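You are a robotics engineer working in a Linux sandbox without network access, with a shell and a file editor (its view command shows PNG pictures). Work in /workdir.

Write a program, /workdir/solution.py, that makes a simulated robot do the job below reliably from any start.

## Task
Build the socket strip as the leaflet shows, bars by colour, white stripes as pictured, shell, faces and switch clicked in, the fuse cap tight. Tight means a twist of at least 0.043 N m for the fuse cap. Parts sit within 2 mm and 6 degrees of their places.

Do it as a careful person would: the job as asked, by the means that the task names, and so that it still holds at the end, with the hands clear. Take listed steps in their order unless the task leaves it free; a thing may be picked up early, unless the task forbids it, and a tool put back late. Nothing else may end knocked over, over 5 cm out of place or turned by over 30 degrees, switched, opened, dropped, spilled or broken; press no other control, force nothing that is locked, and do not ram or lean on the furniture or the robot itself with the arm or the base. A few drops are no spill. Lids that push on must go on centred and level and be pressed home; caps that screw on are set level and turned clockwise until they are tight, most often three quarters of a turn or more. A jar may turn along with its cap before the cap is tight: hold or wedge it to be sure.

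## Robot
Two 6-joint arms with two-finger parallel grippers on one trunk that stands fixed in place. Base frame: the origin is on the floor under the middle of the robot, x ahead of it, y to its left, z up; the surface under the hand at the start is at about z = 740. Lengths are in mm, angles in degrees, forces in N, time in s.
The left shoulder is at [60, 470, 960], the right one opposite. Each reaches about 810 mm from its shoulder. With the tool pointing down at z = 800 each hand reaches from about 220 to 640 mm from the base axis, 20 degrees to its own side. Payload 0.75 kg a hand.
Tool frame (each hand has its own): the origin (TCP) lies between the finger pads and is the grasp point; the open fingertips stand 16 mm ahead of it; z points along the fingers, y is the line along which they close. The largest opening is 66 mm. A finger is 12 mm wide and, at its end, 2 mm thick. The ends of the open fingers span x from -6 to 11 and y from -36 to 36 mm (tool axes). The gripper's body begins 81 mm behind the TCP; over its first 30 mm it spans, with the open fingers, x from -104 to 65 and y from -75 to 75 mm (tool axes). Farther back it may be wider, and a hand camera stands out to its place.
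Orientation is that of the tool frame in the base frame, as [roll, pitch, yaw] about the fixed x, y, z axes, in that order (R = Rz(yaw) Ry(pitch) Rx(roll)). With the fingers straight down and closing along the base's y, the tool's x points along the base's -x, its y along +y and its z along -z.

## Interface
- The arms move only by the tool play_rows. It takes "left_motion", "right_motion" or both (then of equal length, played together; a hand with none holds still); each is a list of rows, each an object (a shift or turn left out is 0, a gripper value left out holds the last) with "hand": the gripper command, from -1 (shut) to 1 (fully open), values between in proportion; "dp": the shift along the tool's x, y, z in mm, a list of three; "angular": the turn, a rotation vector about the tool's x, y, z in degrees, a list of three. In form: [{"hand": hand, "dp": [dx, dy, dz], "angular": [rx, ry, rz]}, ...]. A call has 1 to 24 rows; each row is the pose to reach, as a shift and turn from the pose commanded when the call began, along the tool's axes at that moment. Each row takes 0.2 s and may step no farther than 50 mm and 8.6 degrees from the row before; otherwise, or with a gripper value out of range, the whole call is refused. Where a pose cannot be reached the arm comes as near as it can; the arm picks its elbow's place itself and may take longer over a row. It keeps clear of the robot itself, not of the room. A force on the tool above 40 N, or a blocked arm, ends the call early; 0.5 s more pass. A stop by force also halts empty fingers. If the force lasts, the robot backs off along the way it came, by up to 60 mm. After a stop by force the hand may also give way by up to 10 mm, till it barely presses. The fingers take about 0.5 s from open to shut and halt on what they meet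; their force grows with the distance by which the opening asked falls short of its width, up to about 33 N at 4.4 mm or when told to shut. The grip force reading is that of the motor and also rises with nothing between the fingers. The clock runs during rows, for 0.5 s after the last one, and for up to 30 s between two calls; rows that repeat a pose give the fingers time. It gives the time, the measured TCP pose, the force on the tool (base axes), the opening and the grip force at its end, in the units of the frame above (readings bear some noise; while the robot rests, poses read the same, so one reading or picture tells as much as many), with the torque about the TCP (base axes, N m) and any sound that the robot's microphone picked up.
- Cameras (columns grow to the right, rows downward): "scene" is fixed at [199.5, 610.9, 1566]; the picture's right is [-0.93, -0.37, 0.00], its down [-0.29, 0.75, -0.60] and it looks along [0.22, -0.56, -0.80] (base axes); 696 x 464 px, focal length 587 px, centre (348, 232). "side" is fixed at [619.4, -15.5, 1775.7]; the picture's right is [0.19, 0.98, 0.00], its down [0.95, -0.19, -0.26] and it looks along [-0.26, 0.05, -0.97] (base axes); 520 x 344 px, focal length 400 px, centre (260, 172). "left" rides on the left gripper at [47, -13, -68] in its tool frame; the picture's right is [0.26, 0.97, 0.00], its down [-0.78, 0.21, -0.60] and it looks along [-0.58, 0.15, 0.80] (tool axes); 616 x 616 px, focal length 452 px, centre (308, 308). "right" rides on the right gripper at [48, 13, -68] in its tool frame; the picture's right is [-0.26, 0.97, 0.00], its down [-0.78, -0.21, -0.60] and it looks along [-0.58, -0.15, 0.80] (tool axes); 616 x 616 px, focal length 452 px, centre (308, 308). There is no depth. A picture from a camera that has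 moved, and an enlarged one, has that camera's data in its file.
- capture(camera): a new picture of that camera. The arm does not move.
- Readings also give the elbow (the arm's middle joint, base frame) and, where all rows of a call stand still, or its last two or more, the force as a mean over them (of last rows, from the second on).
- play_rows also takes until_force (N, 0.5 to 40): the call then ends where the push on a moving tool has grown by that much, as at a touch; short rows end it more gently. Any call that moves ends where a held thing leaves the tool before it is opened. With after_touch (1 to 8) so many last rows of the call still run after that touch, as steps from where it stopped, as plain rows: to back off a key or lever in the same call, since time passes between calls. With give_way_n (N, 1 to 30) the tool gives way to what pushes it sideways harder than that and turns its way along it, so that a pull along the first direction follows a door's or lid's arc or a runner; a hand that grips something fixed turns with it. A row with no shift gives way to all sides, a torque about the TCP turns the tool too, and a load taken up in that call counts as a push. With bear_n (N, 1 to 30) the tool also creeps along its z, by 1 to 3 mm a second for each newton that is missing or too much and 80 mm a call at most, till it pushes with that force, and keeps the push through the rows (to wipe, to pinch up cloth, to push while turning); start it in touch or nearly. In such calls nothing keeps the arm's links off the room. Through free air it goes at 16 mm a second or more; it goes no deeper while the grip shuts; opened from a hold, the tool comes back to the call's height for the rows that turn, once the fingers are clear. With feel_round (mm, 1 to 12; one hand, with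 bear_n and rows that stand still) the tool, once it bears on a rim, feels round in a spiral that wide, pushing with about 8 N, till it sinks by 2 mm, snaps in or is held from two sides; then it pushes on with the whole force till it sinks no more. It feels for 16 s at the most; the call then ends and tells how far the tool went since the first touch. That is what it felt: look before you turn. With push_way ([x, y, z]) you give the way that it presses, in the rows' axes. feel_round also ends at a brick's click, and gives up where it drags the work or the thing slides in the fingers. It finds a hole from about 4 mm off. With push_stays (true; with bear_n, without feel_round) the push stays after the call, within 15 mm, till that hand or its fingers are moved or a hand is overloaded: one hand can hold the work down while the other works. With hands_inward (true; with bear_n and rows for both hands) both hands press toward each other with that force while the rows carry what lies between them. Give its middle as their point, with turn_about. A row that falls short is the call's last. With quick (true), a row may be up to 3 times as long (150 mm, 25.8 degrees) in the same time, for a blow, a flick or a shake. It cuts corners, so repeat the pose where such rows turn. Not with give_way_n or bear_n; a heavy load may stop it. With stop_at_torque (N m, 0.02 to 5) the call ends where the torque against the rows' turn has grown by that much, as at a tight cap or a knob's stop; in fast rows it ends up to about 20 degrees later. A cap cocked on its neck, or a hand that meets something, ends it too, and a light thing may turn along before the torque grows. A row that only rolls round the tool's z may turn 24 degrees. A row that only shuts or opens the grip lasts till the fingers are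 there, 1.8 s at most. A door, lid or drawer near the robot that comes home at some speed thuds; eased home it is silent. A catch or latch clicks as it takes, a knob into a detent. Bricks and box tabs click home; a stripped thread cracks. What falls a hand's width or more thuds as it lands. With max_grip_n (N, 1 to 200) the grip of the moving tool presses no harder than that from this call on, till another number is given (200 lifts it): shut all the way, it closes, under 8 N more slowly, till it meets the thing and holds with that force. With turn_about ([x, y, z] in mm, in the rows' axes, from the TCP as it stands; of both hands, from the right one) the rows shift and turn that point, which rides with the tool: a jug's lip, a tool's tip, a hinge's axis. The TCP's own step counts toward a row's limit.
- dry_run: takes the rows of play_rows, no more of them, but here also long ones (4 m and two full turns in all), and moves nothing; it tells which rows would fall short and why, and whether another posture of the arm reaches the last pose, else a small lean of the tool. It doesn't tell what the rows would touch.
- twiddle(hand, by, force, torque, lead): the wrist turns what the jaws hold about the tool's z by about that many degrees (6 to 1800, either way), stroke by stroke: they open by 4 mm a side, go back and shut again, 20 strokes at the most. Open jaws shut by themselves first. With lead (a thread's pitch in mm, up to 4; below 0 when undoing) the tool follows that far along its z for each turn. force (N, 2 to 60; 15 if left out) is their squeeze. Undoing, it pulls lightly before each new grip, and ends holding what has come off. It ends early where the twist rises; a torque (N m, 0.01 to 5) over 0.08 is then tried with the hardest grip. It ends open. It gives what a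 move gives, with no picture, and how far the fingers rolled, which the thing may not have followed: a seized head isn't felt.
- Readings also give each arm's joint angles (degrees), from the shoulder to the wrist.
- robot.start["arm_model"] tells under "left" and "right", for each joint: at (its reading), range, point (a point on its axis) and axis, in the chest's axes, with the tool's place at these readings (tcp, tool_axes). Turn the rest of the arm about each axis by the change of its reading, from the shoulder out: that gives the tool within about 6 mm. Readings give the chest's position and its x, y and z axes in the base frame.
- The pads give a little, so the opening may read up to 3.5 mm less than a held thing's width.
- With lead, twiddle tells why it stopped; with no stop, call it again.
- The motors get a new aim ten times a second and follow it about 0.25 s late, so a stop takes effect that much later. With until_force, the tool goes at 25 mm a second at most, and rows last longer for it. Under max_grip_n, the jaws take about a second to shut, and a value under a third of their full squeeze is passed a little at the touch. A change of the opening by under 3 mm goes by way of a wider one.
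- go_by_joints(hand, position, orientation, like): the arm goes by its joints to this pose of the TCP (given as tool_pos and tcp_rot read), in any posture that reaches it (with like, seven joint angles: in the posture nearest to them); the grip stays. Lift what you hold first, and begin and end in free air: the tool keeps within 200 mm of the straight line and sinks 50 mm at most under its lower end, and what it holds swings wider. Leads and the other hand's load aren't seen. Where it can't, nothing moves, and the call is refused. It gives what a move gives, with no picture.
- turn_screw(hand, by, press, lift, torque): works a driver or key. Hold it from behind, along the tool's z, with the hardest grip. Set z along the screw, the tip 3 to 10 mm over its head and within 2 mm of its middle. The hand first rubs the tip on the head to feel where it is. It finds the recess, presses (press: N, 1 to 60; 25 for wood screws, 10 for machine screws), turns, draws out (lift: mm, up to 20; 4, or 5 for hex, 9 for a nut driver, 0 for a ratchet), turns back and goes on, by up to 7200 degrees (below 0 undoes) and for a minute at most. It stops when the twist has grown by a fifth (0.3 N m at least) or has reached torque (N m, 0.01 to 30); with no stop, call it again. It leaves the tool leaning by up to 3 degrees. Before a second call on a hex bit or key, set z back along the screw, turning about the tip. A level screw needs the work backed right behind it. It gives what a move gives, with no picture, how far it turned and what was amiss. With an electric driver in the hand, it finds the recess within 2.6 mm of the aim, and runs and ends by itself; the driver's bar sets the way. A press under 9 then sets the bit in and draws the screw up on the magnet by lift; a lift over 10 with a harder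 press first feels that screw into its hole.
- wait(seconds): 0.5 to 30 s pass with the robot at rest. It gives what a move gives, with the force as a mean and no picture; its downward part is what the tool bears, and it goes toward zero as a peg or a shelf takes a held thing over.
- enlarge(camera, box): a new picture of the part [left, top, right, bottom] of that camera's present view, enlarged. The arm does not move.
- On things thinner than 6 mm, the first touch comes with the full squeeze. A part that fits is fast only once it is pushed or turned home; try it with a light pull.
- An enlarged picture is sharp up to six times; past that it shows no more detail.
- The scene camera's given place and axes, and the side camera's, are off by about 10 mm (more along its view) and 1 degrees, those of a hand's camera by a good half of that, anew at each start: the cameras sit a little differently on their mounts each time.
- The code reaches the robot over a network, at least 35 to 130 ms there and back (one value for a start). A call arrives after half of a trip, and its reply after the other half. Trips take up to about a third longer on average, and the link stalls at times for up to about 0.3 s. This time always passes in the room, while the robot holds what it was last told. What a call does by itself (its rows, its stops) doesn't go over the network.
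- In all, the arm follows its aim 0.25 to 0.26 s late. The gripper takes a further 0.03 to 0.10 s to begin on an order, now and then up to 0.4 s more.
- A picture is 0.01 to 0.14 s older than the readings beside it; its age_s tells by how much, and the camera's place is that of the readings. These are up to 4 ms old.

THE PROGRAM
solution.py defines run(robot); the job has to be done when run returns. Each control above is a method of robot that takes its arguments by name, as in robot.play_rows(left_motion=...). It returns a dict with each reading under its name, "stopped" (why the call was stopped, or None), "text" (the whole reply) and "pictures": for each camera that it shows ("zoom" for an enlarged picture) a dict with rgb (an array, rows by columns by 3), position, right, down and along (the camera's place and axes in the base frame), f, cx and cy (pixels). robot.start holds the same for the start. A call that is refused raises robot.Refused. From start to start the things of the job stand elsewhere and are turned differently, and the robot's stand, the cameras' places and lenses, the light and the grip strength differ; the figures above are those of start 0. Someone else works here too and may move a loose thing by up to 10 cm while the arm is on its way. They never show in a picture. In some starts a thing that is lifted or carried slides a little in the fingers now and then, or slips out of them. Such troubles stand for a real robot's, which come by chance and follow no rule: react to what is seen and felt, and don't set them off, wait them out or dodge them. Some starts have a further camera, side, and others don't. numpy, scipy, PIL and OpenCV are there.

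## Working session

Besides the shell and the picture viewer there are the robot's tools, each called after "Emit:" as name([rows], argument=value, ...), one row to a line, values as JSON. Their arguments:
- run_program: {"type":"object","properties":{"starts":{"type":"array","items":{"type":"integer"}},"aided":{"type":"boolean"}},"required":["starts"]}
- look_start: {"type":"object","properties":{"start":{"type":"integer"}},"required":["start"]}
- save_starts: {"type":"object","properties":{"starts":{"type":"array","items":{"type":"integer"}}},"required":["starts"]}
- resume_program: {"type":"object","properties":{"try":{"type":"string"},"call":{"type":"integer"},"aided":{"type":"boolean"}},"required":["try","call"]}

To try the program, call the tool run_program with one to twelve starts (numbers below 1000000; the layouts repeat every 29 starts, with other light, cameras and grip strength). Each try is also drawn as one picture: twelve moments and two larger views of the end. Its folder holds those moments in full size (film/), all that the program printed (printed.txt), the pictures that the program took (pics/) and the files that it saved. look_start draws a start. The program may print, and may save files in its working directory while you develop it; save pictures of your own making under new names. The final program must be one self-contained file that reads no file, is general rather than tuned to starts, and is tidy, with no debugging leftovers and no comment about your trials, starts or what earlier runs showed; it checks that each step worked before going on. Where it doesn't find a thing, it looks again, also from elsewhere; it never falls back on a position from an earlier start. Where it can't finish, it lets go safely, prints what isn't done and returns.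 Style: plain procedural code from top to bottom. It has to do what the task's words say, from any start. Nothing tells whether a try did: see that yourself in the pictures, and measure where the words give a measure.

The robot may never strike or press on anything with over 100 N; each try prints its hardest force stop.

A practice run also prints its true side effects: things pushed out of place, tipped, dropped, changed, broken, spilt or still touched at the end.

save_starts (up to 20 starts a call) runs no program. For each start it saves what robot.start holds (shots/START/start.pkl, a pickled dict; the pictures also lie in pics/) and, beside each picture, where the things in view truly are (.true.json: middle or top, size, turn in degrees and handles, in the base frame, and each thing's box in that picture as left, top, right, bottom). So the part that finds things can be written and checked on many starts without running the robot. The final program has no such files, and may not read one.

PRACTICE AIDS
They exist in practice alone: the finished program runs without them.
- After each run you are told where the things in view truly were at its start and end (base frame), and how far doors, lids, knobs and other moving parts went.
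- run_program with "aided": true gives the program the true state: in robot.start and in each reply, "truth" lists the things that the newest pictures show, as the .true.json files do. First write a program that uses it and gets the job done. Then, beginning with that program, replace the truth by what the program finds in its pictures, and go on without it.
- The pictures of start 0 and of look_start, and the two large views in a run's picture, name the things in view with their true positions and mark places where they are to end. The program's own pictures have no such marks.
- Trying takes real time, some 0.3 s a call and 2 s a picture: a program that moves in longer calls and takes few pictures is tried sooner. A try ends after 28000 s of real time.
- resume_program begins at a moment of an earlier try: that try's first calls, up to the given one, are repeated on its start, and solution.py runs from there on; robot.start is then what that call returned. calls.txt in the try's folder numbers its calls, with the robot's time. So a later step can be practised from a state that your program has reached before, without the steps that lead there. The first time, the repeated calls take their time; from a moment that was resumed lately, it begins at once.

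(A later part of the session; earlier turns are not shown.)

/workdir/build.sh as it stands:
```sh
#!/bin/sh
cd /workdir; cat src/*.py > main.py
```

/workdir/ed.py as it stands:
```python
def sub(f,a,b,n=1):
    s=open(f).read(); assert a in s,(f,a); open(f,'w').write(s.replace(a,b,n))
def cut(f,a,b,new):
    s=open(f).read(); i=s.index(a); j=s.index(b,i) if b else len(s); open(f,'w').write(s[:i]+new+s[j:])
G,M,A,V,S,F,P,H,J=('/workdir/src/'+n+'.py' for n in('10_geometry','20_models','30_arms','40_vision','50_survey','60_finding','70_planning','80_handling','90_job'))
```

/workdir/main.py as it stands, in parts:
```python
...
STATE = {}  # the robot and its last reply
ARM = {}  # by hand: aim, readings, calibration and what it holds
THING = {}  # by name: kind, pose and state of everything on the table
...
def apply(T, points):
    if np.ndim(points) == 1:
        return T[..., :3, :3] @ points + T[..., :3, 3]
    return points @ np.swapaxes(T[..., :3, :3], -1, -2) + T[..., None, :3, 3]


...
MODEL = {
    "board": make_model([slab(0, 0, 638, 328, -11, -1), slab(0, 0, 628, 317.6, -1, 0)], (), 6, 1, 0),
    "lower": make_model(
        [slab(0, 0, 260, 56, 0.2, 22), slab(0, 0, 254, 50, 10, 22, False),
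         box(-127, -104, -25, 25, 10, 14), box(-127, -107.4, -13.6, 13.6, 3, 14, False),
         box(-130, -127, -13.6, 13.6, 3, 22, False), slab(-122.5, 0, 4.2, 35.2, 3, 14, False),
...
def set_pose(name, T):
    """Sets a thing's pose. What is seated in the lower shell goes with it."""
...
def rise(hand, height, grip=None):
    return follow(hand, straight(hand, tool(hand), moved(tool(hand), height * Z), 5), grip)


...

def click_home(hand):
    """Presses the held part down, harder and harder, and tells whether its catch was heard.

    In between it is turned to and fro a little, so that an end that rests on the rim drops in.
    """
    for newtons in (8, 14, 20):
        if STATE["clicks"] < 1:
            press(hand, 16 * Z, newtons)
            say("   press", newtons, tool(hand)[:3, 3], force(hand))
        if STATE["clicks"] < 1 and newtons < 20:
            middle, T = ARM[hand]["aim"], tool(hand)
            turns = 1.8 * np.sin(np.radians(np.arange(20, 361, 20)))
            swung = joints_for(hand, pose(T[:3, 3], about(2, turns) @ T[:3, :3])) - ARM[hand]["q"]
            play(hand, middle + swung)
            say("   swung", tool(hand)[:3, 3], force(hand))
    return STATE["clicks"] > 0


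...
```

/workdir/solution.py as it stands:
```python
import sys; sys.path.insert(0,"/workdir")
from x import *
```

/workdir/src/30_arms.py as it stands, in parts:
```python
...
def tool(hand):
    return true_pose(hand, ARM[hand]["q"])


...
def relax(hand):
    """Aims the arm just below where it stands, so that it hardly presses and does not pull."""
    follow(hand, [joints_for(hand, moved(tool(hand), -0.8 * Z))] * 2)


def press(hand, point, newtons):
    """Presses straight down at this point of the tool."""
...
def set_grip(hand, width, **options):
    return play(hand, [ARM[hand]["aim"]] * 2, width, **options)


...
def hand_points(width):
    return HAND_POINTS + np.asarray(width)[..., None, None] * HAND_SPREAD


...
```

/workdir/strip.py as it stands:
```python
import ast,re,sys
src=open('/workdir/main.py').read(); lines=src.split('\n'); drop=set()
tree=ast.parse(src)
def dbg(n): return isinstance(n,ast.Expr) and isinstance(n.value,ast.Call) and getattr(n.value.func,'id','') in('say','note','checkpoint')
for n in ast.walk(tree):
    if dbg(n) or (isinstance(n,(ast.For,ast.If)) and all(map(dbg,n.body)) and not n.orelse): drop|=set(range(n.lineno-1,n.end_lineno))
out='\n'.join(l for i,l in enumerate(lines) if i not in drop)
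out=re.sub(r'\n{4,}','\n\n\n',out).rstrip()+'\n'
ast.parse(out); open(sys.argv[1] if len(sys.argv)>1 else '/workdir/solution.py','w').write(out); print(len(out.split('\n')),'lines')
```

View /workdir/runs/045_start54/film.png

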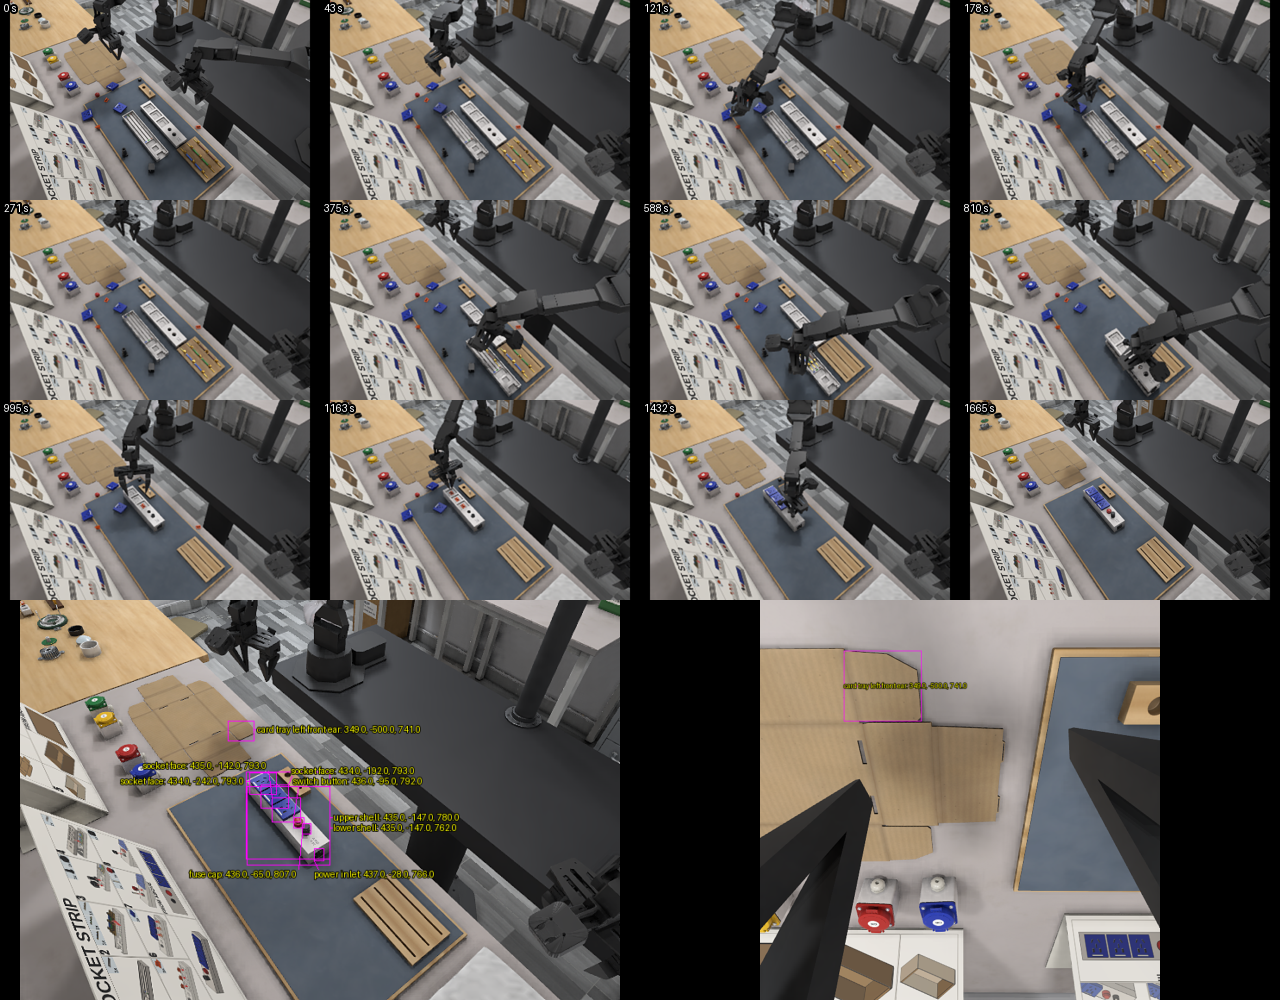

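```bash
cd /workdir && grep -n -B7 -A4 "bar is not home" runs/045_start45/log.txt | cut -c1-150 | head -42; echo; grep -n -B8 -A22 "upper slipped" runs/045_start45/log.txt | cut -c1-150
```

```text
50-  [25] looks_seated brown bar 0.57 [ 0.5 -2.5  4.8] [-0.6 -0.1 -0.1] sd [1. 1. 1.]
51-   gap [39. 49. 57. 25. 43. 24. 40. 37.] 5.6
52-  [26] sees_strip lower 0.42 [-0.1  0.1 -0.1] [ 0.1  0.1 -0. ] sd [0.1 0.2 0.4]
53-  [27] sees_strip lower 0.53 [-0.1 -0.   0.2] [-0.1 -0.  -0. ] sd [0.4 0.4 0.5]
54-  [28] looks_seated brown bar 0.48 [0.2 0.4 2.8] [-2.7 -0.5  0.3] sd [1. 1. 1.]
55-  [29] looks_seated brown bar 0.48 [0.2 0.4 2.8] [-2.7 -0.5  0.3] sd [1. 1. 1.]
56-   gap [40. 48. 42. 26. 35. 19. 39. 37.] 6.4
57:Trying again: the brown bar is not home
58-  [30] sees_strip lower 0.45 [-0.1 -0.2 -0.2] [ 0.1  0.1 -0. ] sd [0.1 0.2 0.3]
59-  [31] sees_strip lower 0.47 [0.3 0.1 0.2] [-0.1 -0.  -0. ] sd [0.4 0.4 0.5]
60-  [32] recover brown bar 0.56 [ 0.5 -2.6  4.7] [-0.8 -0.4 -0.1] sd [1. 1. 1.]
61-  [33] recover brown bar 0.56 [ 0.5 -2.6  4.7] [-0.8 -0.4 -0.1] sd [1. 1. 1.]
--
111-  [55] looks_seated green bar 0.61 [ 0.1 -0.3  2.9] [-2.7 -0.1  0.4] sd [1. 1. 1.]
112-   gap [49. 61. 56. 45. 29. 34. 50. 47.] 6.4
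113-  [56] sees_strip lower 0.48 [ 0.1 -0.2 -0. ] [ 0.1 -0.  -0.1] sd [0.1 0.2 0.3]
114-  [57] sees_strip lower 0.48 [-0.2 -0.2  0.1] [-0.1  0.1  0.2] sd [0.4 0.4 0.6]
115-  [58] looks_seated green bar 0.58 [ 0.5 -0.5  4.9] [-0.7 -0.1 -0. ] sd [1. 1. 1.]
116-  [59] looks_seated green bar 0.58 [ 0.5 -0.5  4.9] [-0.7 -0.1 -0. ] sd [1. 1. 1.]
117-   gap [50. 55. 58. 43. 26. 40. 47. 49.] 5.8
118:Trying again: the green bar is not home
119-  [60] sees_strip lower 0.49 [ 0.1  0.5 -0.1] [ 0.1 -0.  -0.2] sd [0.1 0.2 0.3]
120-  [61] sees_strip lower 0.53 [ 0.1 -0.2  0.1] [-0.1  0.   0.2] sd [0.4 0.4 0.6]
121-  [62] recover green bar 0.61 [ 0.1 -0.5  3. ] [-2.5  0.1  0.3] sd [1. 1. 1.]
122-  [63] recover green bar 0.61 [ 0.1 -0.5  3. ] [-2.5  0.1  0.3] sd [1. 1. 1.]
--
158-  [83] looks_seated blue bar 0.78 [ 0.6 -1.4  3.7] [-2.5 -1.1 -0.1] sd [1. 1. 1.]
159-   gap [57. 77. 78. 54. 44. 49. 55. 62.] 7.0
160-  [84] sees_strip lower 0.50 [-0.2  0.2 -0.1] [ 0.  -0.1 -0. ] sd [0.1 0.2 0.2]
161-  [85] sees_strip lower 0.51 [ 0.3 -0.4  0.1] [-0.   0.1  0.1] sd [0.3 0.4 0.5]
162-  [86] looks_seated blue bar 0.79 [ 0.6 -1.4  3.6] [-2.5 -1.  -0.1] sd [1. 1. 1.]
163-  [87] looks_seated blue bar 0.79 [ 0.6 -1.4  3.6] [-2.5 -1.  -0.1] sd [1. 1. 1.]
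164-   gap [54. 79. 78. 55. 65. 49. 56. 62.] 6.9
165:Trying again: the blue bar is not home
166-  [88] sees_strip lower 0.53 [-0.4  0.2 -0. ] [ 0.  -0.1 -0.1] sd [0.1 0.2 0.2]
167-  [89] sees_strip lower 0.50 [ 0.5 -0.4  0.1] [-0.   0.1  0. ] sd [0.2 0.4 0.4]
168-  [90] recover blue bar 0.78 [ 0.6 -1.4  3.8] [-2.4 -0.9 -0.1] sd [1. 1. 1.]
169-  [91] recover blue bar 0.78 [ 0.6 -1.4  3.8] [-2.4 -0.9 -0.1] sd [1. 1. 1.]

247-  [134] looks_seated green bar 0.74 [-1.1 -0.2  0.1] [  0.2 -11.9  -0.2] sd [1. 1. 1.]
248-  [135] looks_seated green bar 0.74 [-1.1 -0.2  0.1] [  0.2 -11.9  -0.2] sd [1. 1. 1.]
249-   gap [63. 45. 47. 31. 29. 74. 53. 50.] 1.3
250-upper direct left 0.4 t 900.9
251-  [136] sight_part upper 0.62 [ 0.9 -0.5  0.3] [ 0.1  0.2 -0. ] sd [0.1 0.1 0.3]
252-   at grasp [0.6 0.1 0.1] 10
253-   closed 55.6 56.0 [ 0.3 -0.6 -0.1]
254-  [137] pick upper 0.61 [ 0.  -0.1  0.2] [-0.1 -0.3  0.1] sd [1. 1. 1.]
255:Trying again: the upper slipped from the fingers
256-  [138] find_again upper 0.44 [ -3.4   4.6 -30.8] [0.1 0.6 0.6] sd [1. 1. 1.]
257-  [139] find_again upper 0.56 [ -2.2   3.9 -30.8] [0.1 0.6 0.6] sd [1. 1. 1.]
258-upper direct left 1.2 t 930.6
259-  [140] sight_part upper 0.51 [-0.1  0.2  0.3] [ 0.1 -0.1 -0. ] sd [0.1 0.1 0.2]
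260-   at grasp [-0.1 -0.2  1.5] 10
261-   closed 55.7 56.0 [-0.1 -0.4 -1.6]
262-  [141] pick upper 0.50 [ 0.1 -0.5 -0.1] [-0.  0.  0.] sd [1. 1. 1.]
263-   in hand 0.5 0.4 change 7.6 [ 0.8 -0.1  4.1] [ 0.1  1.3 -0. ]
264-  [142] insert upper 0.40 [ 0.6  0.1 -4.3] [ 1.2 -0.1  0. ] sd [1. 1. 1.]
265-  [143] sees_strip lower 0.58 [-0.1 -0.4  0.1] [-0.1  0.  -0.1] sd [0.8 1.2 1.9]
266-   peck [0. 0. 0.] [-0.2 -1.2 17.1] [-4.8  3.6  2.1]
267-      on [ 1.2  2.7 16.8] [-1.7  2.6  2.4]
268-   peck [0. 0. 0.] [-0.2  0.2 14.7] [ 1.  -1.3  3.5]
269-      on [ 0.8  1.5 14.7] [-1.8  3.   3. ]
270-   peck [0. 0. 0.] [ 1.  -0.3 14.5] [ 1.1 -1.1  4.1]
271-   peck [-0.4 -0.   0. ] [-0.7 -0.5 13.3] [ 1.9 -2.5  6. ]
272-   peck [-0.2  0.2  0. ] [-0.5 -0.5 10.6] [ 1.1 -0.9  2.3]
273-      on [0.1 0.  8.4] [-5.6  4.2  0.8]
274-   peck [-0.4  0.2  0. ] [-0.7 -0.3  6.8] [-1.3  1.   1.7]
275-      on [-0.2 -0.3  3.4] [ 0.6 -1.2  1.4]
276-      * heard: snap
277-   press 8 [511.1  80.2 799.6] [ 2.  -1.7  6.9]
```

```bash
cd /workdir && sed -n '/shutter 2 direct/,/dump shutter 2/p' runs/045_start45/log.txt | cut -c1-135 | head -90
```

```text
shutter 2 direct right 0.3 t 1081.3
  [164] sight_part shutter 2 0.01 [1.1 0.8 0. ] [ 0.  -0.  -0.5] sd [0.8 2.  6.1]
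Trying again: the shutter 2 is not where it was
examine shutter 0.69 [ 655.8 -304.7  746.4] tilt 0.0 131.0
  [165] find_parts shutter 2 0.69 [0. 0. 0.] [-0. -0. -0.] sd [1. 1. 1.]
shutter 2 direct right 2.1 t 1119.6
  [166] sight_part shutter 2 0.40 [-0.6 -0.4 -0.1] [-0.1 -0.3 -0.3] sd [0.1 0.1 0.6]
   at grasp [ 0.6 -0.   1. ] 27
   closed 15.0 15.0 [ 0.4  0.9 -0.8]
  [167] pick shutter 2 0.43 [0.1 0.2 0.1] [0.1 0.  0.2] sd [1. 1. 1.]
   in hand 0.43 0.61 change 6.7 [-1.  -0.1  4.3] [ -0.  -12.9   0.2]
  [168] insert shutter 2 0.61 [-0.1 -0.2 -5.5] [-3.1 12.5 -0.1] sd [1. 1. 1.]
  [169] sees_strip lower 0.55 [-1.6  1.8 -0. ] [-0.  -0.  -0.2] sd [0.2 0.1 0.2]
   peck [0. 0. 0.] [-0.4 -1.4 -1.2] [0.4 0.8 1.4]
  [170] sees_strip lower 0.58 [ 0.2 -0.3 -0.1] [ 0.1 -0.1 -0. ] sd [0.1 0.1 0.3]
  [171] sees_strip lower 0.56 [0.4 0.5 0.2] [-0.2  0.1  0. ] sd [0.1 0.1 0.3]
  [172] looks_seated shutter 2 0.74 [0.5 0.6 4.6] [ 0.2 -2.4  0.3] sd [1. 1. 1.]
  [173] looks_seated shutter 2 0.74 [0.5 0.6 4.6] [ 0.2 -2.4  0.3] sd [1. 1. 1.]
   gap [71. 60. 74. 50. 64. 57. 52. 61.] 5.0
  [174] sees_strip lower 0.62 [-0.4 -0.  -0.3] [ 0.1  0.  -0. ] sd [0.1 0.1 0.2]
  [175] sees_strip lower 0.58 [ 0.4 -0.2  0.3] [-0.1  0.   0. ] sd [0.1 0.1 0.3]
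  [176] looks_seated shutter 2 0.69 [1.6 0.8 1.3] [-2.   8.6 -0.1] sd [1. 1. 1.]
  [177] looks_seated shutter 2 0.69 [1.6 0.8 1.3] [-2.   8.6 -0.1] sd [1. 1. 1.]
   gap [66. 57. 67. 47. 69. 55. 55. 56.] 2.6
  [178] sees_strip lower 0.59 [-0.6  0.3 -0.3] [ 0.1 -0.  -0. ] sd [0.1 0.1 0.2]
  [179] sees_strip lower 0.58 [ 0.8 -0.2  0.3] [-0.1 -0.   0. ] sd [0.1 0.1 0.3]
  [180] looks_seated shutter 2 0.71 [1.6 0.8 1.2] [-2.2  9.2  0. ] sd [1. 1. 1.]
  [181] looks_seated shutter 2 0.71 [1.6 0.8 1.2] [-2.2  9.2  0. ] sd [1. 1. 1.]
   gap [67. 58. 64. 51. 71. 55. 56. 54.] 2.6
Trying again: the shutter 2 is not home
  [182] sees_strip lower 0.59 [-0.7 -0.  -0.4] [ 0.1  0.  -0. ] sd [0.1 0.1 0.2]
  [183] sees_strip lower 0.56 [0.5 0.1 0.4] [-0.2 -0.  -0. ] sd [0.1 0.1 0.3]
  [184] recover shutter 2 0.72 [1.6 0.9 1.3] [-2.5  8.5 -0.1] sd [1. 1. 1.]
  [185] recover shutter 2 0.72 [1.6 0.9 1.3] [-2.5  8.5 -0.1] sd [1. 1. 1.]
   gap [67. 59. 65. 45. 72. 56. 58. 55.] 2.7
shutter 2 direct left 2.2 t 1196.6
  [186] sight_part shutter 2 0.22 [ 1.9 -0.9  0. ] [ 0.   0.2 -1.3] sd [0.2 0.2 0.8]
   at grasp [ 0.3 -1.2  0.2] 15
   closed 15.0 15.0 [-0.8  0.6 -0. ]
  [187] pick shutter 2 0.15 [-0.3  0.3  0.1] [0.1 0.4 0.3] sd [1. 1. 1.]
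   in hand 0.15 0.2 change 2.5 [ 0.6 -0.2 -2. ] [ 0.1 -4.  -0.1]
  [188] insert shutter 2 0.20 [ 0.6 -0.2  2.2] [-1.1  3.7  0.2] sd [1. 1. 1.]
  [189] sees_strip lower 0.48 [ 0.4 -0.4 -0.1] [ 0.1 -0.   0.1] sd [0.2 0.1 0.3]
   peck [0. 0. 0.] [-2.7 -1.1  7.1] [-3.   5.2 10.8]
   peck [0. 0. 0.] [-2.1 -0.6  7.1] [-2.   2.5  9.6]
   peck [0. 0. 0.] [-1.4 -0.6  6.8] [-1.3  1.6 10.2]
   peck [0. 0. 0.] [-0.7  0.5  4.2] [-2.7  0.5  9.3]
   peck [ 0.1 -0.2  0. ] [ 0.9 -1.5  4.3] [-2.9  3.3  8.4]
   peck [ 0.2 -0.   0. ] [ 0.4 -0.2  4.2] [-1.6  3.3  8.2]
   peck [ 0.1  0.4 -0. ] [0.4 1.2 4.1] [-1.1  2.5  8.7]
   peck [-0.1 -0.4  0. ] [ 0.2 -1.2  4.4] [-4.6  7.3  9.5]
   in hand 0.15 0.39 change 0.8 [ 0.2  0.1 -0.5] [ 0.2 -2.  -0.6]
  [190] insert shutter 2 0.39 [ 0.2 -0.6  0.5] [-0.7  1.9  0.6] sd [1. 1. 1.]
  [191] sees_strip lower 0.48 [0.2 0.5 0. ] [ 0. -0.  0.] sd [0.2 0.1 0.3]
   peck [0. 0. 0.] [ 0.  -0.7  4.2] [-1.3  1.4  7.4]
   peck [ 0.1  0.4 -0. ] [-0.1  0.5  4.2] [-2.8  3.6  6.8]
   peck [ 0.   0.2 -0. ] [-0.3  0.8  4.2] [-2.8  2.8  7.4]
   peck [ 0.1 -0.2  0. ] [-0.1 -0.5  4.1] [-4.1  4.6  7.5]
   peck [ 0.5  0.3 -0. ] [0.2 0.  4.2] [-1.6  2.1  5.9]
   peck [ 0.4  0.9 -0. ] [-0.3  1.   4.4] [-1.1  2.5  6.9]
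   peck [-0.1 -1.2  0. ] [-1.4 -2.7  6.4] [ 0.4 -1.5 11.9]
   peck [-0. -1.  0.] [ 0.6 -0.6  4.1] [-2.2  2.7 12.6]
   in hand 0.15 0.29 change 0.9 [ 0.2  0.1 -0.6] [ 0.1 -2.7 -0.2]
  [192] insert shutter 2 0.29 [ 0.3 -0.7  0.6] [-0.8  2.6  0.2] sd [1. 1. 1.]
  [193] sees_strip lower 0.49 [ 0.1 -0.4  0.1] [-0.1 -0.   0.1] sd [0.2 0.1 0.3]
   peck [0. 0. 0.] [-0.2 -0.2  3.9] [-3.8  3.9  8.9]
   peck [0.1 0.4 0. ] [0.8 0.7 3.7] [-4.7  5.2  9.3]
   peck [0. 0. 0.] [ 0.  -1.2  3.5] [-2.1 -0.1 10.3]
   peck [-0.1  0.4 -0. ] [-0.1 -0.6  3.6] [-3.2  4.3 10.1]
   peck [-0.2  0.7 -0. ] [-0.3 -0.1  3.5] [-2.   3.2  7.9]
   peck [-0.2  0.9 -0. ] [-0.   0.1  3.5] [-2.2  6.2  8.8]
   peck [-0.2  1.1 -0. ] [-0.4  0.2  3.5] [-1.   1.6  7.4]
   peck [-0.1  1.3 -0. ] [0.1 0.3 3.4] [-0.9  1.5  8.8]
   in hand 0.15 0.36 change 0.8 [ 0.2  0.1 -0.4] [-0.  -3.3  0.1]
  [194] insert shutter 2 0.36 [ 0.3 -0.8  0.3] [-1.1  3.1 -0.1] sd [1. 1. 1.]
  [195] sees_strip lower 0.48 [-0.1 -0.1  0. ] [ 0.   0.  -0.1] sd [0.2 0.1 0.3]
   peck [0. 0. 0.] [-2.1 -1.8  5.6] [-0.9  0.4 10.6]
   peck [0. 0. 0.] [-0.9 -0.7  5.8] [-2.2  4.6 10.6]
   peck [ 0.   0.2 -0. ] [-0.1 -0.7  3.3] [-2.6  2.1  7.6]
   peck [ 0.1  0.4 -0. ] [-0.  -0.8  3.2] [-0.9  1.1  8.4]
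   peck [ 0.1  0.6 -0. ] [-0.2 -0.7  3. ] [ 0.  -0.4  9.2]
   peck [ 0.1  0.6 -0. ] [ 0.6 -0.1  2.8] [-1.1  1.  10.7]
   peck [-0.   0.8 -0. ] [0.6 0.2 3.1] [-1.6  1.7  8.9]
   peck [-0.2  0.9 -0. ] [ 0.5 -0.1  2.8] [-1.1  1.5 11. ]
Trying again: the shutter 2 does not go in
   in hand 0.15 0.2 change 1.3 [ 0.5 -0.  -0.8] [-0.1 -4.4  0.2]
  [196] set_down shutter 2 0.20 [-0.  -0.3  0.7] [ 0.8  4.2 -0.1] sd [1. 1. 1.]
examine shutter 0.66 [340.8 -12.  758. ] tilt 0.0 74.0
  [197] find_parts shutter 2 0.66 [0. 0. 0.] [-0.  0.  0.] sd [1. 1. 1.]
shutter 2 direct right 1.5 t 1378.6
```

```bash
cd /workdir && sed -n '/brown bar direct/,/dump blue bar/p' runs/045_start45/log.txt | grep -v -E "looks_seated|recover|sees_strip.*0\.[345][0-9].*sd \[0.[1-4] 0.[2-4] 0.[2-6]\]" | cut -c1-125 | head -90
```

```text
brown bar direct left 2.9 t 260.4
  [14] sight_part brown bar 0.41 [-0.8 -0.3  0.1] [-0.4 -0.4 -0.1] sd [0.1 0.1 0.5]
   at grasp [ 0.2  0.1 -0.4] 20
   closed 3.9 4.8 [ 0.2  0.  -0.4]
  [15] pick brown bar 0.34 [0.2 0.3 0.1] [ 1.  -0.   0.2] sd [1. 1. 1.]
   in hand 0.34 0.4 change 12.7 [-1.7  0.2  5.2] [-0.2 -5.1  0.6]
  [16] insert brown bar 0.40 [-0.4  0.7 -5.7] [ 5.   0.  -0.7] sd [1. 1. 1.]
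  [17] sees_strip lower 0.53 [ 1.2 -0.8  0.1] [-0.1 -0.  -0.2] sd [0.4 0.1 1.6]
   peck [0. 0. 0.] [-2.  -0.   1.2] [ 5.  -5.3 -0.6]
   gap [44. 53. 57. 33. 39. 25. 42. 42.] 5.8
   gap [39. 49. 57. 25. 43. 24. 40. 37.] 5.6
   gap [40. 48. 42. 26. 35. 19. 39. 37.] 6.4
Trying again: the brown bar is not home
   gap [36. 49. 56. 35. 36. 24. 39. 36.] 5.8
brown bar direct left 4.3 t 340.1
  [34] sight_part brown bar 0.33 [-0.1  0.6 -0.1] [-0.5 -1.1  0.2] sd [0.1 0.9 1.1]
   at grasp [-0.8 -1.   0.8] 12
   closed 4.0 4.8 [-0.6 -1.5 -1.5]
  [35] pick brown bar 0.38 [-0.1 -0.3  0.6] [0.7 0.2 0.1] sd [1. 1. 1.]
   in hand 0.38 0.39 change 1.7 [ 0.2 -0.2  1. ] [-0.2 -1.3 -0.1]
  [36] insert brown bar 0.39 [ 0.3 -0.5  0.2] [-1.3 -0.3  0.1] sd [1. 1. 1.]
  [37] sees_strip lower 0.53 [-0.7  0.  -0.1] [ 0.1 -0.   0. ] sd [0.2 0.1 0.3]
   peck [0. 0. 0.] [-3.6 -0.4  3.6] [ 4.5 -4.8  1.9]
   peck [0. 0. 0.] [-2.2  0.   4. ] [ 4.5 -6.1  1.3]
   peck [0. 0. 0.] [-2.7 -1.7  9.5] [ 3.5 -3.1  4.3]
   peck [0. 0. 0.] [0.4 1.  3.5] [ 3.1 -3.3  1. ]
   peck [ 0.  -0.2  0. ] [-0.7  0.8  3.3] [ 4.  -4.5  1.6]
   peck [ 0.2 -0.2  0. ] [0.1 0.4 3.3] [ 4.8 -4.8  1.6]
   peck [ 0.2 -0.4  0. ] [-2.1 -1.5  9.1] [ 3.4 -4.4  4.5]
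   peck [ 0.2 -0.4  0. ] [-2.2  0.1  9.4] [ 3.6 -2.9  4.8]
   in hand 0.38 0.43 change 0.6 [0.  0.1 0.4] [-0.2  0.   0.3]
  [38] insert brown bar 0.43 [ 0.4 -0.2 -0.1] [-0.1 -0.4 -0.2] sd [1. 1. 1.]
  [39] sees_strip lower 0.53 [-1.1  0.2  0. ] [ 0.1 -0.  -0.3] sd [0.2 0.1 0.2]
   peck [0. 0. 0.] [-2.1 -0.2  2.5] [ 5.6 -5.7  1. ]
   peck [0. 0. 0.] [-1.7 -0.1  2.5] [ 5.2 -4.7  1.8]
   peck [ 0.2  0.  -0. ] [-0.7 -0.4  2.5] [ 4.5 -5.   0.7]
   peck [ 0.4  0.  -0. ] [-1.  -0.3  2.5] [ 4.6 -4.4  0.5]
   peck [ 0.4  0.  -0. ] [-1.  -0.2  2.5] [ 4.5 -4.7  1.8]
   peck [ 0.6  0.  -0. ] [1.6 0.3 1.5] [ 3.9 -3.4  1.7]
   gap [54. 52. 39. 21. 35. 43. 52. 52.] -0.2
dump brown bar t 445.8
green bar direct left 4.1 t 445.8
  [44] sight_part green bar 0.44 [-0.6 -0.  -0. ] [-0.3 -0.4 -0.1] sd [0.1 0.1 0.5]
   at grasp [-0.6  0.5 -0.3] 20
   closed 3.7 4.8 [-0.3  0.7 -0.1]
  [45] pick green bar 0.32 [-0.2 -0.3 -0. ] [ 0.9 -0.2  0.1] sd [1. 1. 1.]
   in hand 0.32 0.38 change 10.7 [-1.4  0.7  4.3] [-0.3 -4.3  0.8]
  [46] insert green bar 0.38 [-0.5  0.3 -4.5] [ 4.   0.1 -1. ] sd [1. 1. 1.]
  [47] sees_strip lower 0.54 [-0.5  0.4 -0.1] [ 0.  -0.1  0. ] sd [0.2 0.1 0.5]
   peck [0. 0. 0.] [-2.8  0.4 -0.7] [ 5.8 -6.2 -1.2]
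   gap [49. 59. 57. 44. 35. 35. 46. 47.] 6.3
   gap [49. 61. 56. 45. 29. 34. 50. 47.] 6.4
   gap [50. 55. 58. 43. 26. 40. 47. 49.] 5.8
Trying again: the green bar is not home
   gap [49. 61. 59. 43. 29. 35. 46. 48.] 6.3
green bar direct right 6.4 t 516.6
  [64] sight_part green bar 0.43 [-0.9 -2.3  0. ] [ 0.1 -0.1 -0.1] sd [0.1 0.1 0.8]
   at grasp [ 0.9 -0.1  1. ] 12
   closed 3.9 4.8 [-0.   1.2 -0.5]
  [65] pick green bar 0.43 [ 0.1  0.1 -0.2] [-0.5 -0.4  0. ] sd [1. 1. 1.]
   in hand 0.43 0.37 change 1.3 [-0.2 -0.5  0.3] [0.2 0.7 0.3]
  [66] insert green bar 0.37 [-0.2 -0.2  0.1] [ 0.6  0.2 -0.2] sd [1. 1. 1.]
  [67] sees_strip lower 0.60 [-1.   0.6 -0.2] [0.1 0.  0. ] sd [0.2 0.2 0.8]
   peck [0. 0. 0.] [-0.5 -0.2  0.1] [-6.4 -4.7  1.1]
   gap [83. 68. 51. 45. 64. 61. 82. 82.] -0.0
dump green bar t 566.7
blue bar direct left 4.6 t 566.7
  [72] sight_part blue bar 0.43 [-0.6 -0.6  0. ] [-0.1 -0.6 -0.2] sd [0.2 0.2 1.5]
   at grasp [-0.4 -0.9 -1.3] 20
   closed 4.2 4.8 [ 1.4 -0.1  1.3]
  [73] pick blue bar 0.53 [ 1.1 -0.   0.3] [ 0.2 -0.2  0.1] sd [1. 1. 1.]
   in hand 0.53 0.57 change 0.9 [-0.1 -0.3  0.1] [-0.2  0.4  0.3]
  [74] insert blue bar 0.57 [-0.6 -0.   0.1] [-0.5  0.4 -0.4] sd [1. 1. 1.]
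  [75] sees_strip lower 0.47 [-0.1 -1.1  0.1] [ 0.  0. -0.] sd [0.3 0.2 0.8]
   peck [0. 0. 0.] [-3.5 -1.9  7.4] [ 5.1 -4.6  3.1]
   peck [0. 0. 0.] [-1.5 -1.8  7.4] [ 6.1 -5.   2. ]
   peck [0. 0. 0.] [-0.7 -0.2  1.3] [ 6.5 -5.5 -1. ]
   gap [58. 80. 80. 57. 65. 40. 63. 60.] 7.1
   gap [57. 77. 78. 54. 44. 49. 55. 62.] 7.0
   gap [54. 79. 78. 55. 65. 49. 56. 62.] 6.9
Trying again: the blue bar is not home
   gap [58. 77. 78. 54. 65. 45. 59. 61.] 6.9
blue bar direct right 7.6 t 644.1
  [92] sight_part blue bar 0.39 [-1.3  1.2 -0. ] [ 0.3  0.4 -0. ] sd [0.1 0.2 1.1]
   at grasp [0.1 1.3 0.2] 8
   closed 4.3 4.8 [ 1.2  0.4 -0.2]
  [93] pick blue bar 0.46 [ 0.7 -0.1 -0.1] [ 0.4 -0.2  0.1] sd [1. 1. 1.]
   in hand 0.46 0.47 change 1.4 [-0.   0.1  0.4] [ 0.1 -0.4 -0.1]
  [94] insert blue bar 0.47 [ 0.8 -0.1 -1.3] [-0.6 -0.   0.1] sd [1. 1. 1.]
  [95] sees_strip lower 0.53 [-0.9  1.  -0.2] [0.1 0.1 0.1] sd [0.2 0.3 1. ]
```

```bash
cd /workdir && sed -n '/face 1 direct/,/dump face 1/p' runs/045_start39/log.txt | cut -c1-125 | head -70; grep -A12 "carry face 3 right 2.4" runs/045_start54/log.txt | cut -c1-125;  grep -A12 "carry shutter 1 right 9.5" runs/045_start33/log.txt | cut -c1-125
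```

```text
face 1 direct right 4.0 t 893.2
carry face 1 right 1.4 [ 420. -210.  751.] 165.0 tilt 0.0
  [97] sight_part face 1 0.01 [-0.3  0.8  0. ] [-0.  -0.   0.2] sd [0.7 0.4 1.1]
Trying again: the face 1 is not where it was
examine face 0.98 [566.2 -57.6 757.9] tilt 0.0 -156.0
  [98] find_parts face 1 0.98 [0. 0. 0.] [ 0. -0. -0.] sd [1. 1. 1.]
face 1 direct right 4.4 t 929.2
  [99] sight_part face 1 0.64 [-0.3 -0.4 -0.5] [-0.1 -0.1  0.1] sd [0.1 0.  0.1]
   at grasp [-2.5  1.1  2.7] 20
   closed 45.2 46.0 [-0.8 -0.8 -4.2]
  [100] pick face 1 0.53 [ 0.5 -0.2 -0.2] [-0.   0.1  0.2] sd [1. 1. 1.]
   in hand 0.53 0.57 change 0.3 [-0.1  0.   0. ] [-0.1 -0.4  0. ]
  [101] insert face 1 0.57 [ 0.  -0.1 -0.5] [-0.2 -0.2 -0. ] sd [1. 1. 1.]
  [102] sees_strip lower 0.73 [-0.3 -0.3 -0.3] [ 0.1  0.  -0.1] sd [0.1 0.1 0.3]
   peck [0. 0. 0.] [-0.1 -0.4  2.8] [-1.2 -1.7  3.9]
   press 8 [423.  -53.7 806.4] [ 0.  -1.  16.6]
   swung [423.4 -53.8 806.4] [-2.1  0.2 14.8]
   press 14 [423.5 -53.8 806.3] [ 0.5 -1.6 21.4]
   swung [423.5 -53.3 806.4] [-2.1 -2.4 20.2]
   press 20 [423.6 -53.3 806.3] [-2.2 -2.4 28. ]
   in hand 0.53 0.57 change 0.3 [-0.1  0.   0. ] [-0.1 -0.3  0.1]
  [103] insert face 1 0.57 [ 0.1  0.2 -0.5] [-0.2 -0.2 -0. ] sd [1. 1. 1.]
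  [104] sees_strip lower 0.75 [ 0.2  0.4 -0. ] [-0. -0. -0.] sd [0.1 0.1 0.3]
   peck [0. 0. 0.] [-0.4  2.   6.4] [-0.8 -2.   7.3]
   peck [0. 0. 0.] [-0.  -0.4  2.7] [-0.5 -1.4  4.6]
   press 8 [423.3 -53.2 806.3] [-0.8 -0.2 14.7]
   swung [423.5 -52.7 806.5] [-0.9 -0.6 13.5]
   press 14 [423.7 -52.9 806.5] [-0.7 -0.1 22.3]
   swung [423.9 -52.6 806.4] [-3.8 -3.7 21.7]
   press 20 [424.  -52.6 806.4] [-1.9 -2.8 29.1]
   in hand 0.53 0.57 change 0.3 [-0.1  0.   0. ] [-0.1 -0.4  0.1]
  [105] insert face 1 0.57 [ 0.2 -0.1 -0.6] [-0.2 -0.2 -0. ] sd [1. 1. 1.]
  [106] sees_strip lower 0.75 [ 0.3  0.5 -0.1] [ 0.  -0.  -0.1] sd [0.1 0.1 0.3]
   peck [0. 0. 0.] [-1.4  0.6  6.8] [-1.4 -2.6  7. ]
   peck [ 0.2 -0.1  0. ] [0.2 1.6 6.9] [ 0.  -1.3  6.5]
   peck [ 0.2 -0.1  0. ] [-0.6 -0.5  3. ] [ 1.  -1.2  4.5]
      on [-0.6 -0.3  3. ] [ 0.  -0.4 10.5]
   press 8 [423.3 -52.4 806.5] [ 0.1  1.  13.8]
   swung [423.9 -52.7 806.5] [-1.5 -1.8 15. ]
   press 14 [424.  -52.6 806.4] [-2.1 -2.6 23. ]
   swung [424.1 -52.5 806.4] [-1.9 -1.7 20.4]
   press 20 [424.3 -52.4 806.3] [-2.6 -1.7 28.6]
   in hand 0.53 0.57 change 0.3 [-0.1  0.   0. ] [-0.1 -0.4  0.1]
  [107] insert face 1 0.57 [ 0.  -0.2 -0.5] [-0.2 -0.2 -0. ] sd [1. 1. 1.]
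  [108] sees_strip lower 0.75 [-0.1 -0.2  0.1] [-0.  -0.  -0.5] sd [0.1 0.1 0.3]
   peck [0. 0. 0.] [-0.5  1.   6.8] [-1.7 -1.4  6. ]
   peck [ 0.2 -0.1  0. ] [ 0.2 -0.2  3. ] [-1.4 -0.4  2.5]
   press 8 [423.7 -53.  806.4] [-1.  -1.6 14.6]
   swung [423.7 -52.7 806.5] [-1.3 -2.3 13.3]
   press 14 [423.9 -52.7 806.3] [-1.3 -1.5 22.7]
   swung [424.  -52.4 806.4] [ 0.2 -1.  21.8]
   press 20 [424.1 -52.4 806.4] [-2.4 -1.8 30.3]
Trying again: the face 1 does not go in
   in hand 0.53 0.53 change 0.2 [-0.1  0.  -0. ] [-0.1  0.2  0.1]
  [109] set_down face 1 0.53 [-0.4  0.1 -0.5] [-0.1  0.1 -0. ] sd [1. 1. 1.]
examine face 0.92 [ 420.2 -210.9  759. ] tilt 0.0 30.0
  [110] find_parts face 1 0.92 [0. 0. 0.] [ 0. -0.  0.] sd [1. 1. 1.]
face 1 direct right 1.3 t 1114.7
  [111] sight_part face 1 0.63 [ 0.1 -0.5  0.2] [0.1 0.3 0. ] sd [0.  0.1 0.1]
   at grasp [0.6 1.7 0.5] 8
   closed 45.2 46.0 [ 0.3  0.8 -1.2]
  [112] pick face 1 0.52 [ 0.6  0.  -0.1] [-0.2  0.2  0.3] sd [1. 1. 1.]
   in hand 0.52 0.63 change 0.2 [ 0.  -0.  -0.1] [-0.2 -0.1 -0.1]
  [113] insert face 1 0.63 [-0.4 -0.  -0.5] [-0.1  0.   0.1] sd [1. 1. 1.]
  [114] sees_strip lower 0.68 [-0.2  0.6  0.1] [ 0.1 -0.1 -0. ] sd [0.1 0.1 0.2]
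   peck [0. 0. 0.] [-0.3 -0.9  6.7] [-4.  -4.1  8.2]
   peck [0.1 0.2 0. ] [0.4 2.1 6.9] [-1.7 -1.5  8.8]
   peck [0.1 0.2 0. ] [1.  0.3 6.7] [-2.4 -3.9  8.7]
   peck [-0.1  0.3 -0. ] [-2.6 -1.3  6.8] [-3.5 -5.2  8.2]
   peck [-0.1  0.3 -0. ] [1.9 2.3 6.7] [-0.7 -1.   9.4]
carry face 3 right 2.4 [ 370. -100.  751.] 15.0 tilt 0.0
  [150] sight_part face 3 0.03 [ 3.1 -0.2 -0. ] [ 0.   0.  -0.5] sd [0.5 0.5 1.3]
Trying again: the face 3 is not where it was
examine face 0.9 [ 714.8 -327.5  749.8] tilt 0.0 69.0
  [151] find_parts face 3 0.90 [0. 0. 0.] [-0. -0. -0.] sd [1. 1. 1.]
face 3 direct left inf t 1291.7
carry face 3 right 4.9 [370.   0. 751.] 120.0 tilt 0.0
  [152] sight_part face 3 0.62 [ 0.5  0.  -0.3] [ 0.1 -0.4 -0.1] sd [0.1 0.1 0.1]
   at grasp [ 5.3 -3.7 -3.4] 20
  [153] sight_part face 3 0.62 [-0.1  0.2 -0.1] [ 0.1 -0.1  0. ] sd [0.1 0.1 0.1]
   at grasp [ 1.6 -2.  -0.4] 20
   closed 45.1 46.0 [1.7 1.1 0.9]
  [154] pick face 3 0.49 [1.1 1.9 0.1] [ 0.4 -0.2 -0.1] sd [1. 1. 1.]
carry shutter 1 right 9.5 [350. 100. 751.] 135.0 tilt 0.0
  [69] sight_part shutter 1 0.02 [-0.1 -1.4 -0.3] [ 0.1  0.  -0.4] sd [1.9 0.9 2. ]
Trying again: the shutter 1 is not where it was
examine shutter 0.67 [576.6   2.  757.9] tilt 0.0 -62.0
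  [70] find_parts shutter 1 0.67 [0. 0. 0.] [ 0. -0. -0.] sd [1. 1. 1.]
shutter 1 direct left 26.7 t 703.2
carry shutter 1 right 5.4 [360. 150. 751.] -45.0 tilt 0.0
  [71] sight_part shutter 1 0.51 [-0.2 -0.4  0.1] [ 0.   0.3 -0.2] sd [0.1 0.2 0.6]
   at grasp [-0.8 -1.   0.9] 15
   closed 15.1 15.0 [-0.7 -0.6 -2.6]
  [72] pick shutter 1 0.48 [-0.1  0.2 -0.3] [-0.4  0.5  0.5] sd [1. 1. 1.]
   in hand 0.48 0.42 change 0.6 [ 0.3  0.1 -0.5] [ 0.1  0.2 -0.3]
  [73] set_down shutter 1 0.42 [0.4 0.4 0.3] [ 0.2 -0.3  0.3] sd [1. 1. 1.]
```

```bash
cd /workdir && export OPENBLAS_NUM_THREADS=1 && cat > e1.py <<'EOF'
from ed import *
sub(H,'''def click_home(hand):''','''def clear_fingertips(hand):
    """If the fingertips stand on the shell beside a part in its seat, grips that part higher up."""
    arm, strip = ARM[hand], THING["lower"]
    name, top = arm["held"], strip["pose"][2, 3] + MODEL["strip"]["high"][2]
    if strip["kind"] == "strip" and apply(tool(hand), hand_points(arm["width"]))[:, 2].min() < top + 0.7:
        say("   regrip")
        place = THING[name]["pose"]
        relax(hand)
        set_grip(hand, arm["release"])
        rise(hand, 4)
        set_grip(hand, 0)
        set_pose(name, place)


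def click_home(hand):''')
sub(H,'''        if STATE["clicks"] < 1:
            press(hand, 16 * Z, newtons)''','''        if STATE["clicks"] < 1:
            clear_fingertips(hand)
            press(hand, 16 * Z, newtons)''')
EOF
python e1.py && ./build.sh && grep -h -B3 "heard: snap" runs/045_*/log.txt runs/041_*/log.txt | grep -E "peck|press|on \[" | awk '{print $1}' | sort | uniq -c; grep -h -A1 "heard: snap" runs/045_*/log.txt | grep press | cut -c1-50 | sort -k5 | awk '{printf "%s:%s ", $2,$5}'; echo; python strip.py final.py; awk 'length>120' final.py | wc -l;  awk 'length>110' final.py | wc -l; grep -n "closing\|def make_view" final.py | head -3; sed -n '/^def carry(/,/^def insert/p' final.py; grep -n "face 1 direct" runs/045_start39/log.txt; grep -n "dump shutter 3" runs/045_start39/log.txt; grep -n " 893.2 s" runs/045_start39/calls.txt
```

```text
     24 on
     50 peck
      4 press
8:810.6] 8:-136.6 8:-139.6 8:-182.7 8:-234.3 8:794.8] 8:797.9] 8:799.6] 8:807.5] 8:807.7] 8:808. 8:808.2] 8:808.7] 8:808.9] 8:808.9] 8:809. 8:809.8] 8:810.1] 8:810.2] 
2518 lines
6
32
642:def make_view(hand, picture):
1502:# The point between the pads, the closing axis, the part's width there, and a dislike.
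1540:        for closing in (axis, -axis):
def carry(name, plan):
    """Moves a thing to another place on the board, and looks how it has come to lie."""
    pick(name, plan["hand"], plan["grasp"])
    set_down(plan["hand"], plan["place"])
    if name == "lower":
        sees_strip(snap(plan["hand"]))
    elif plan["place"][2, 2] < 0.999 or not ARM[plan["hand"]]["watched"]:
        find_again(name)


def insert(hand, seat, entry):
228:face 1 direct right 4.0 t 893.2
234:face 1 direct right 4.4 t 929.2
285:face 1 direct right 1.3 t 1114.7
227:dump shutter 3 t 893.2
472:472 893.2 s play_rows
```

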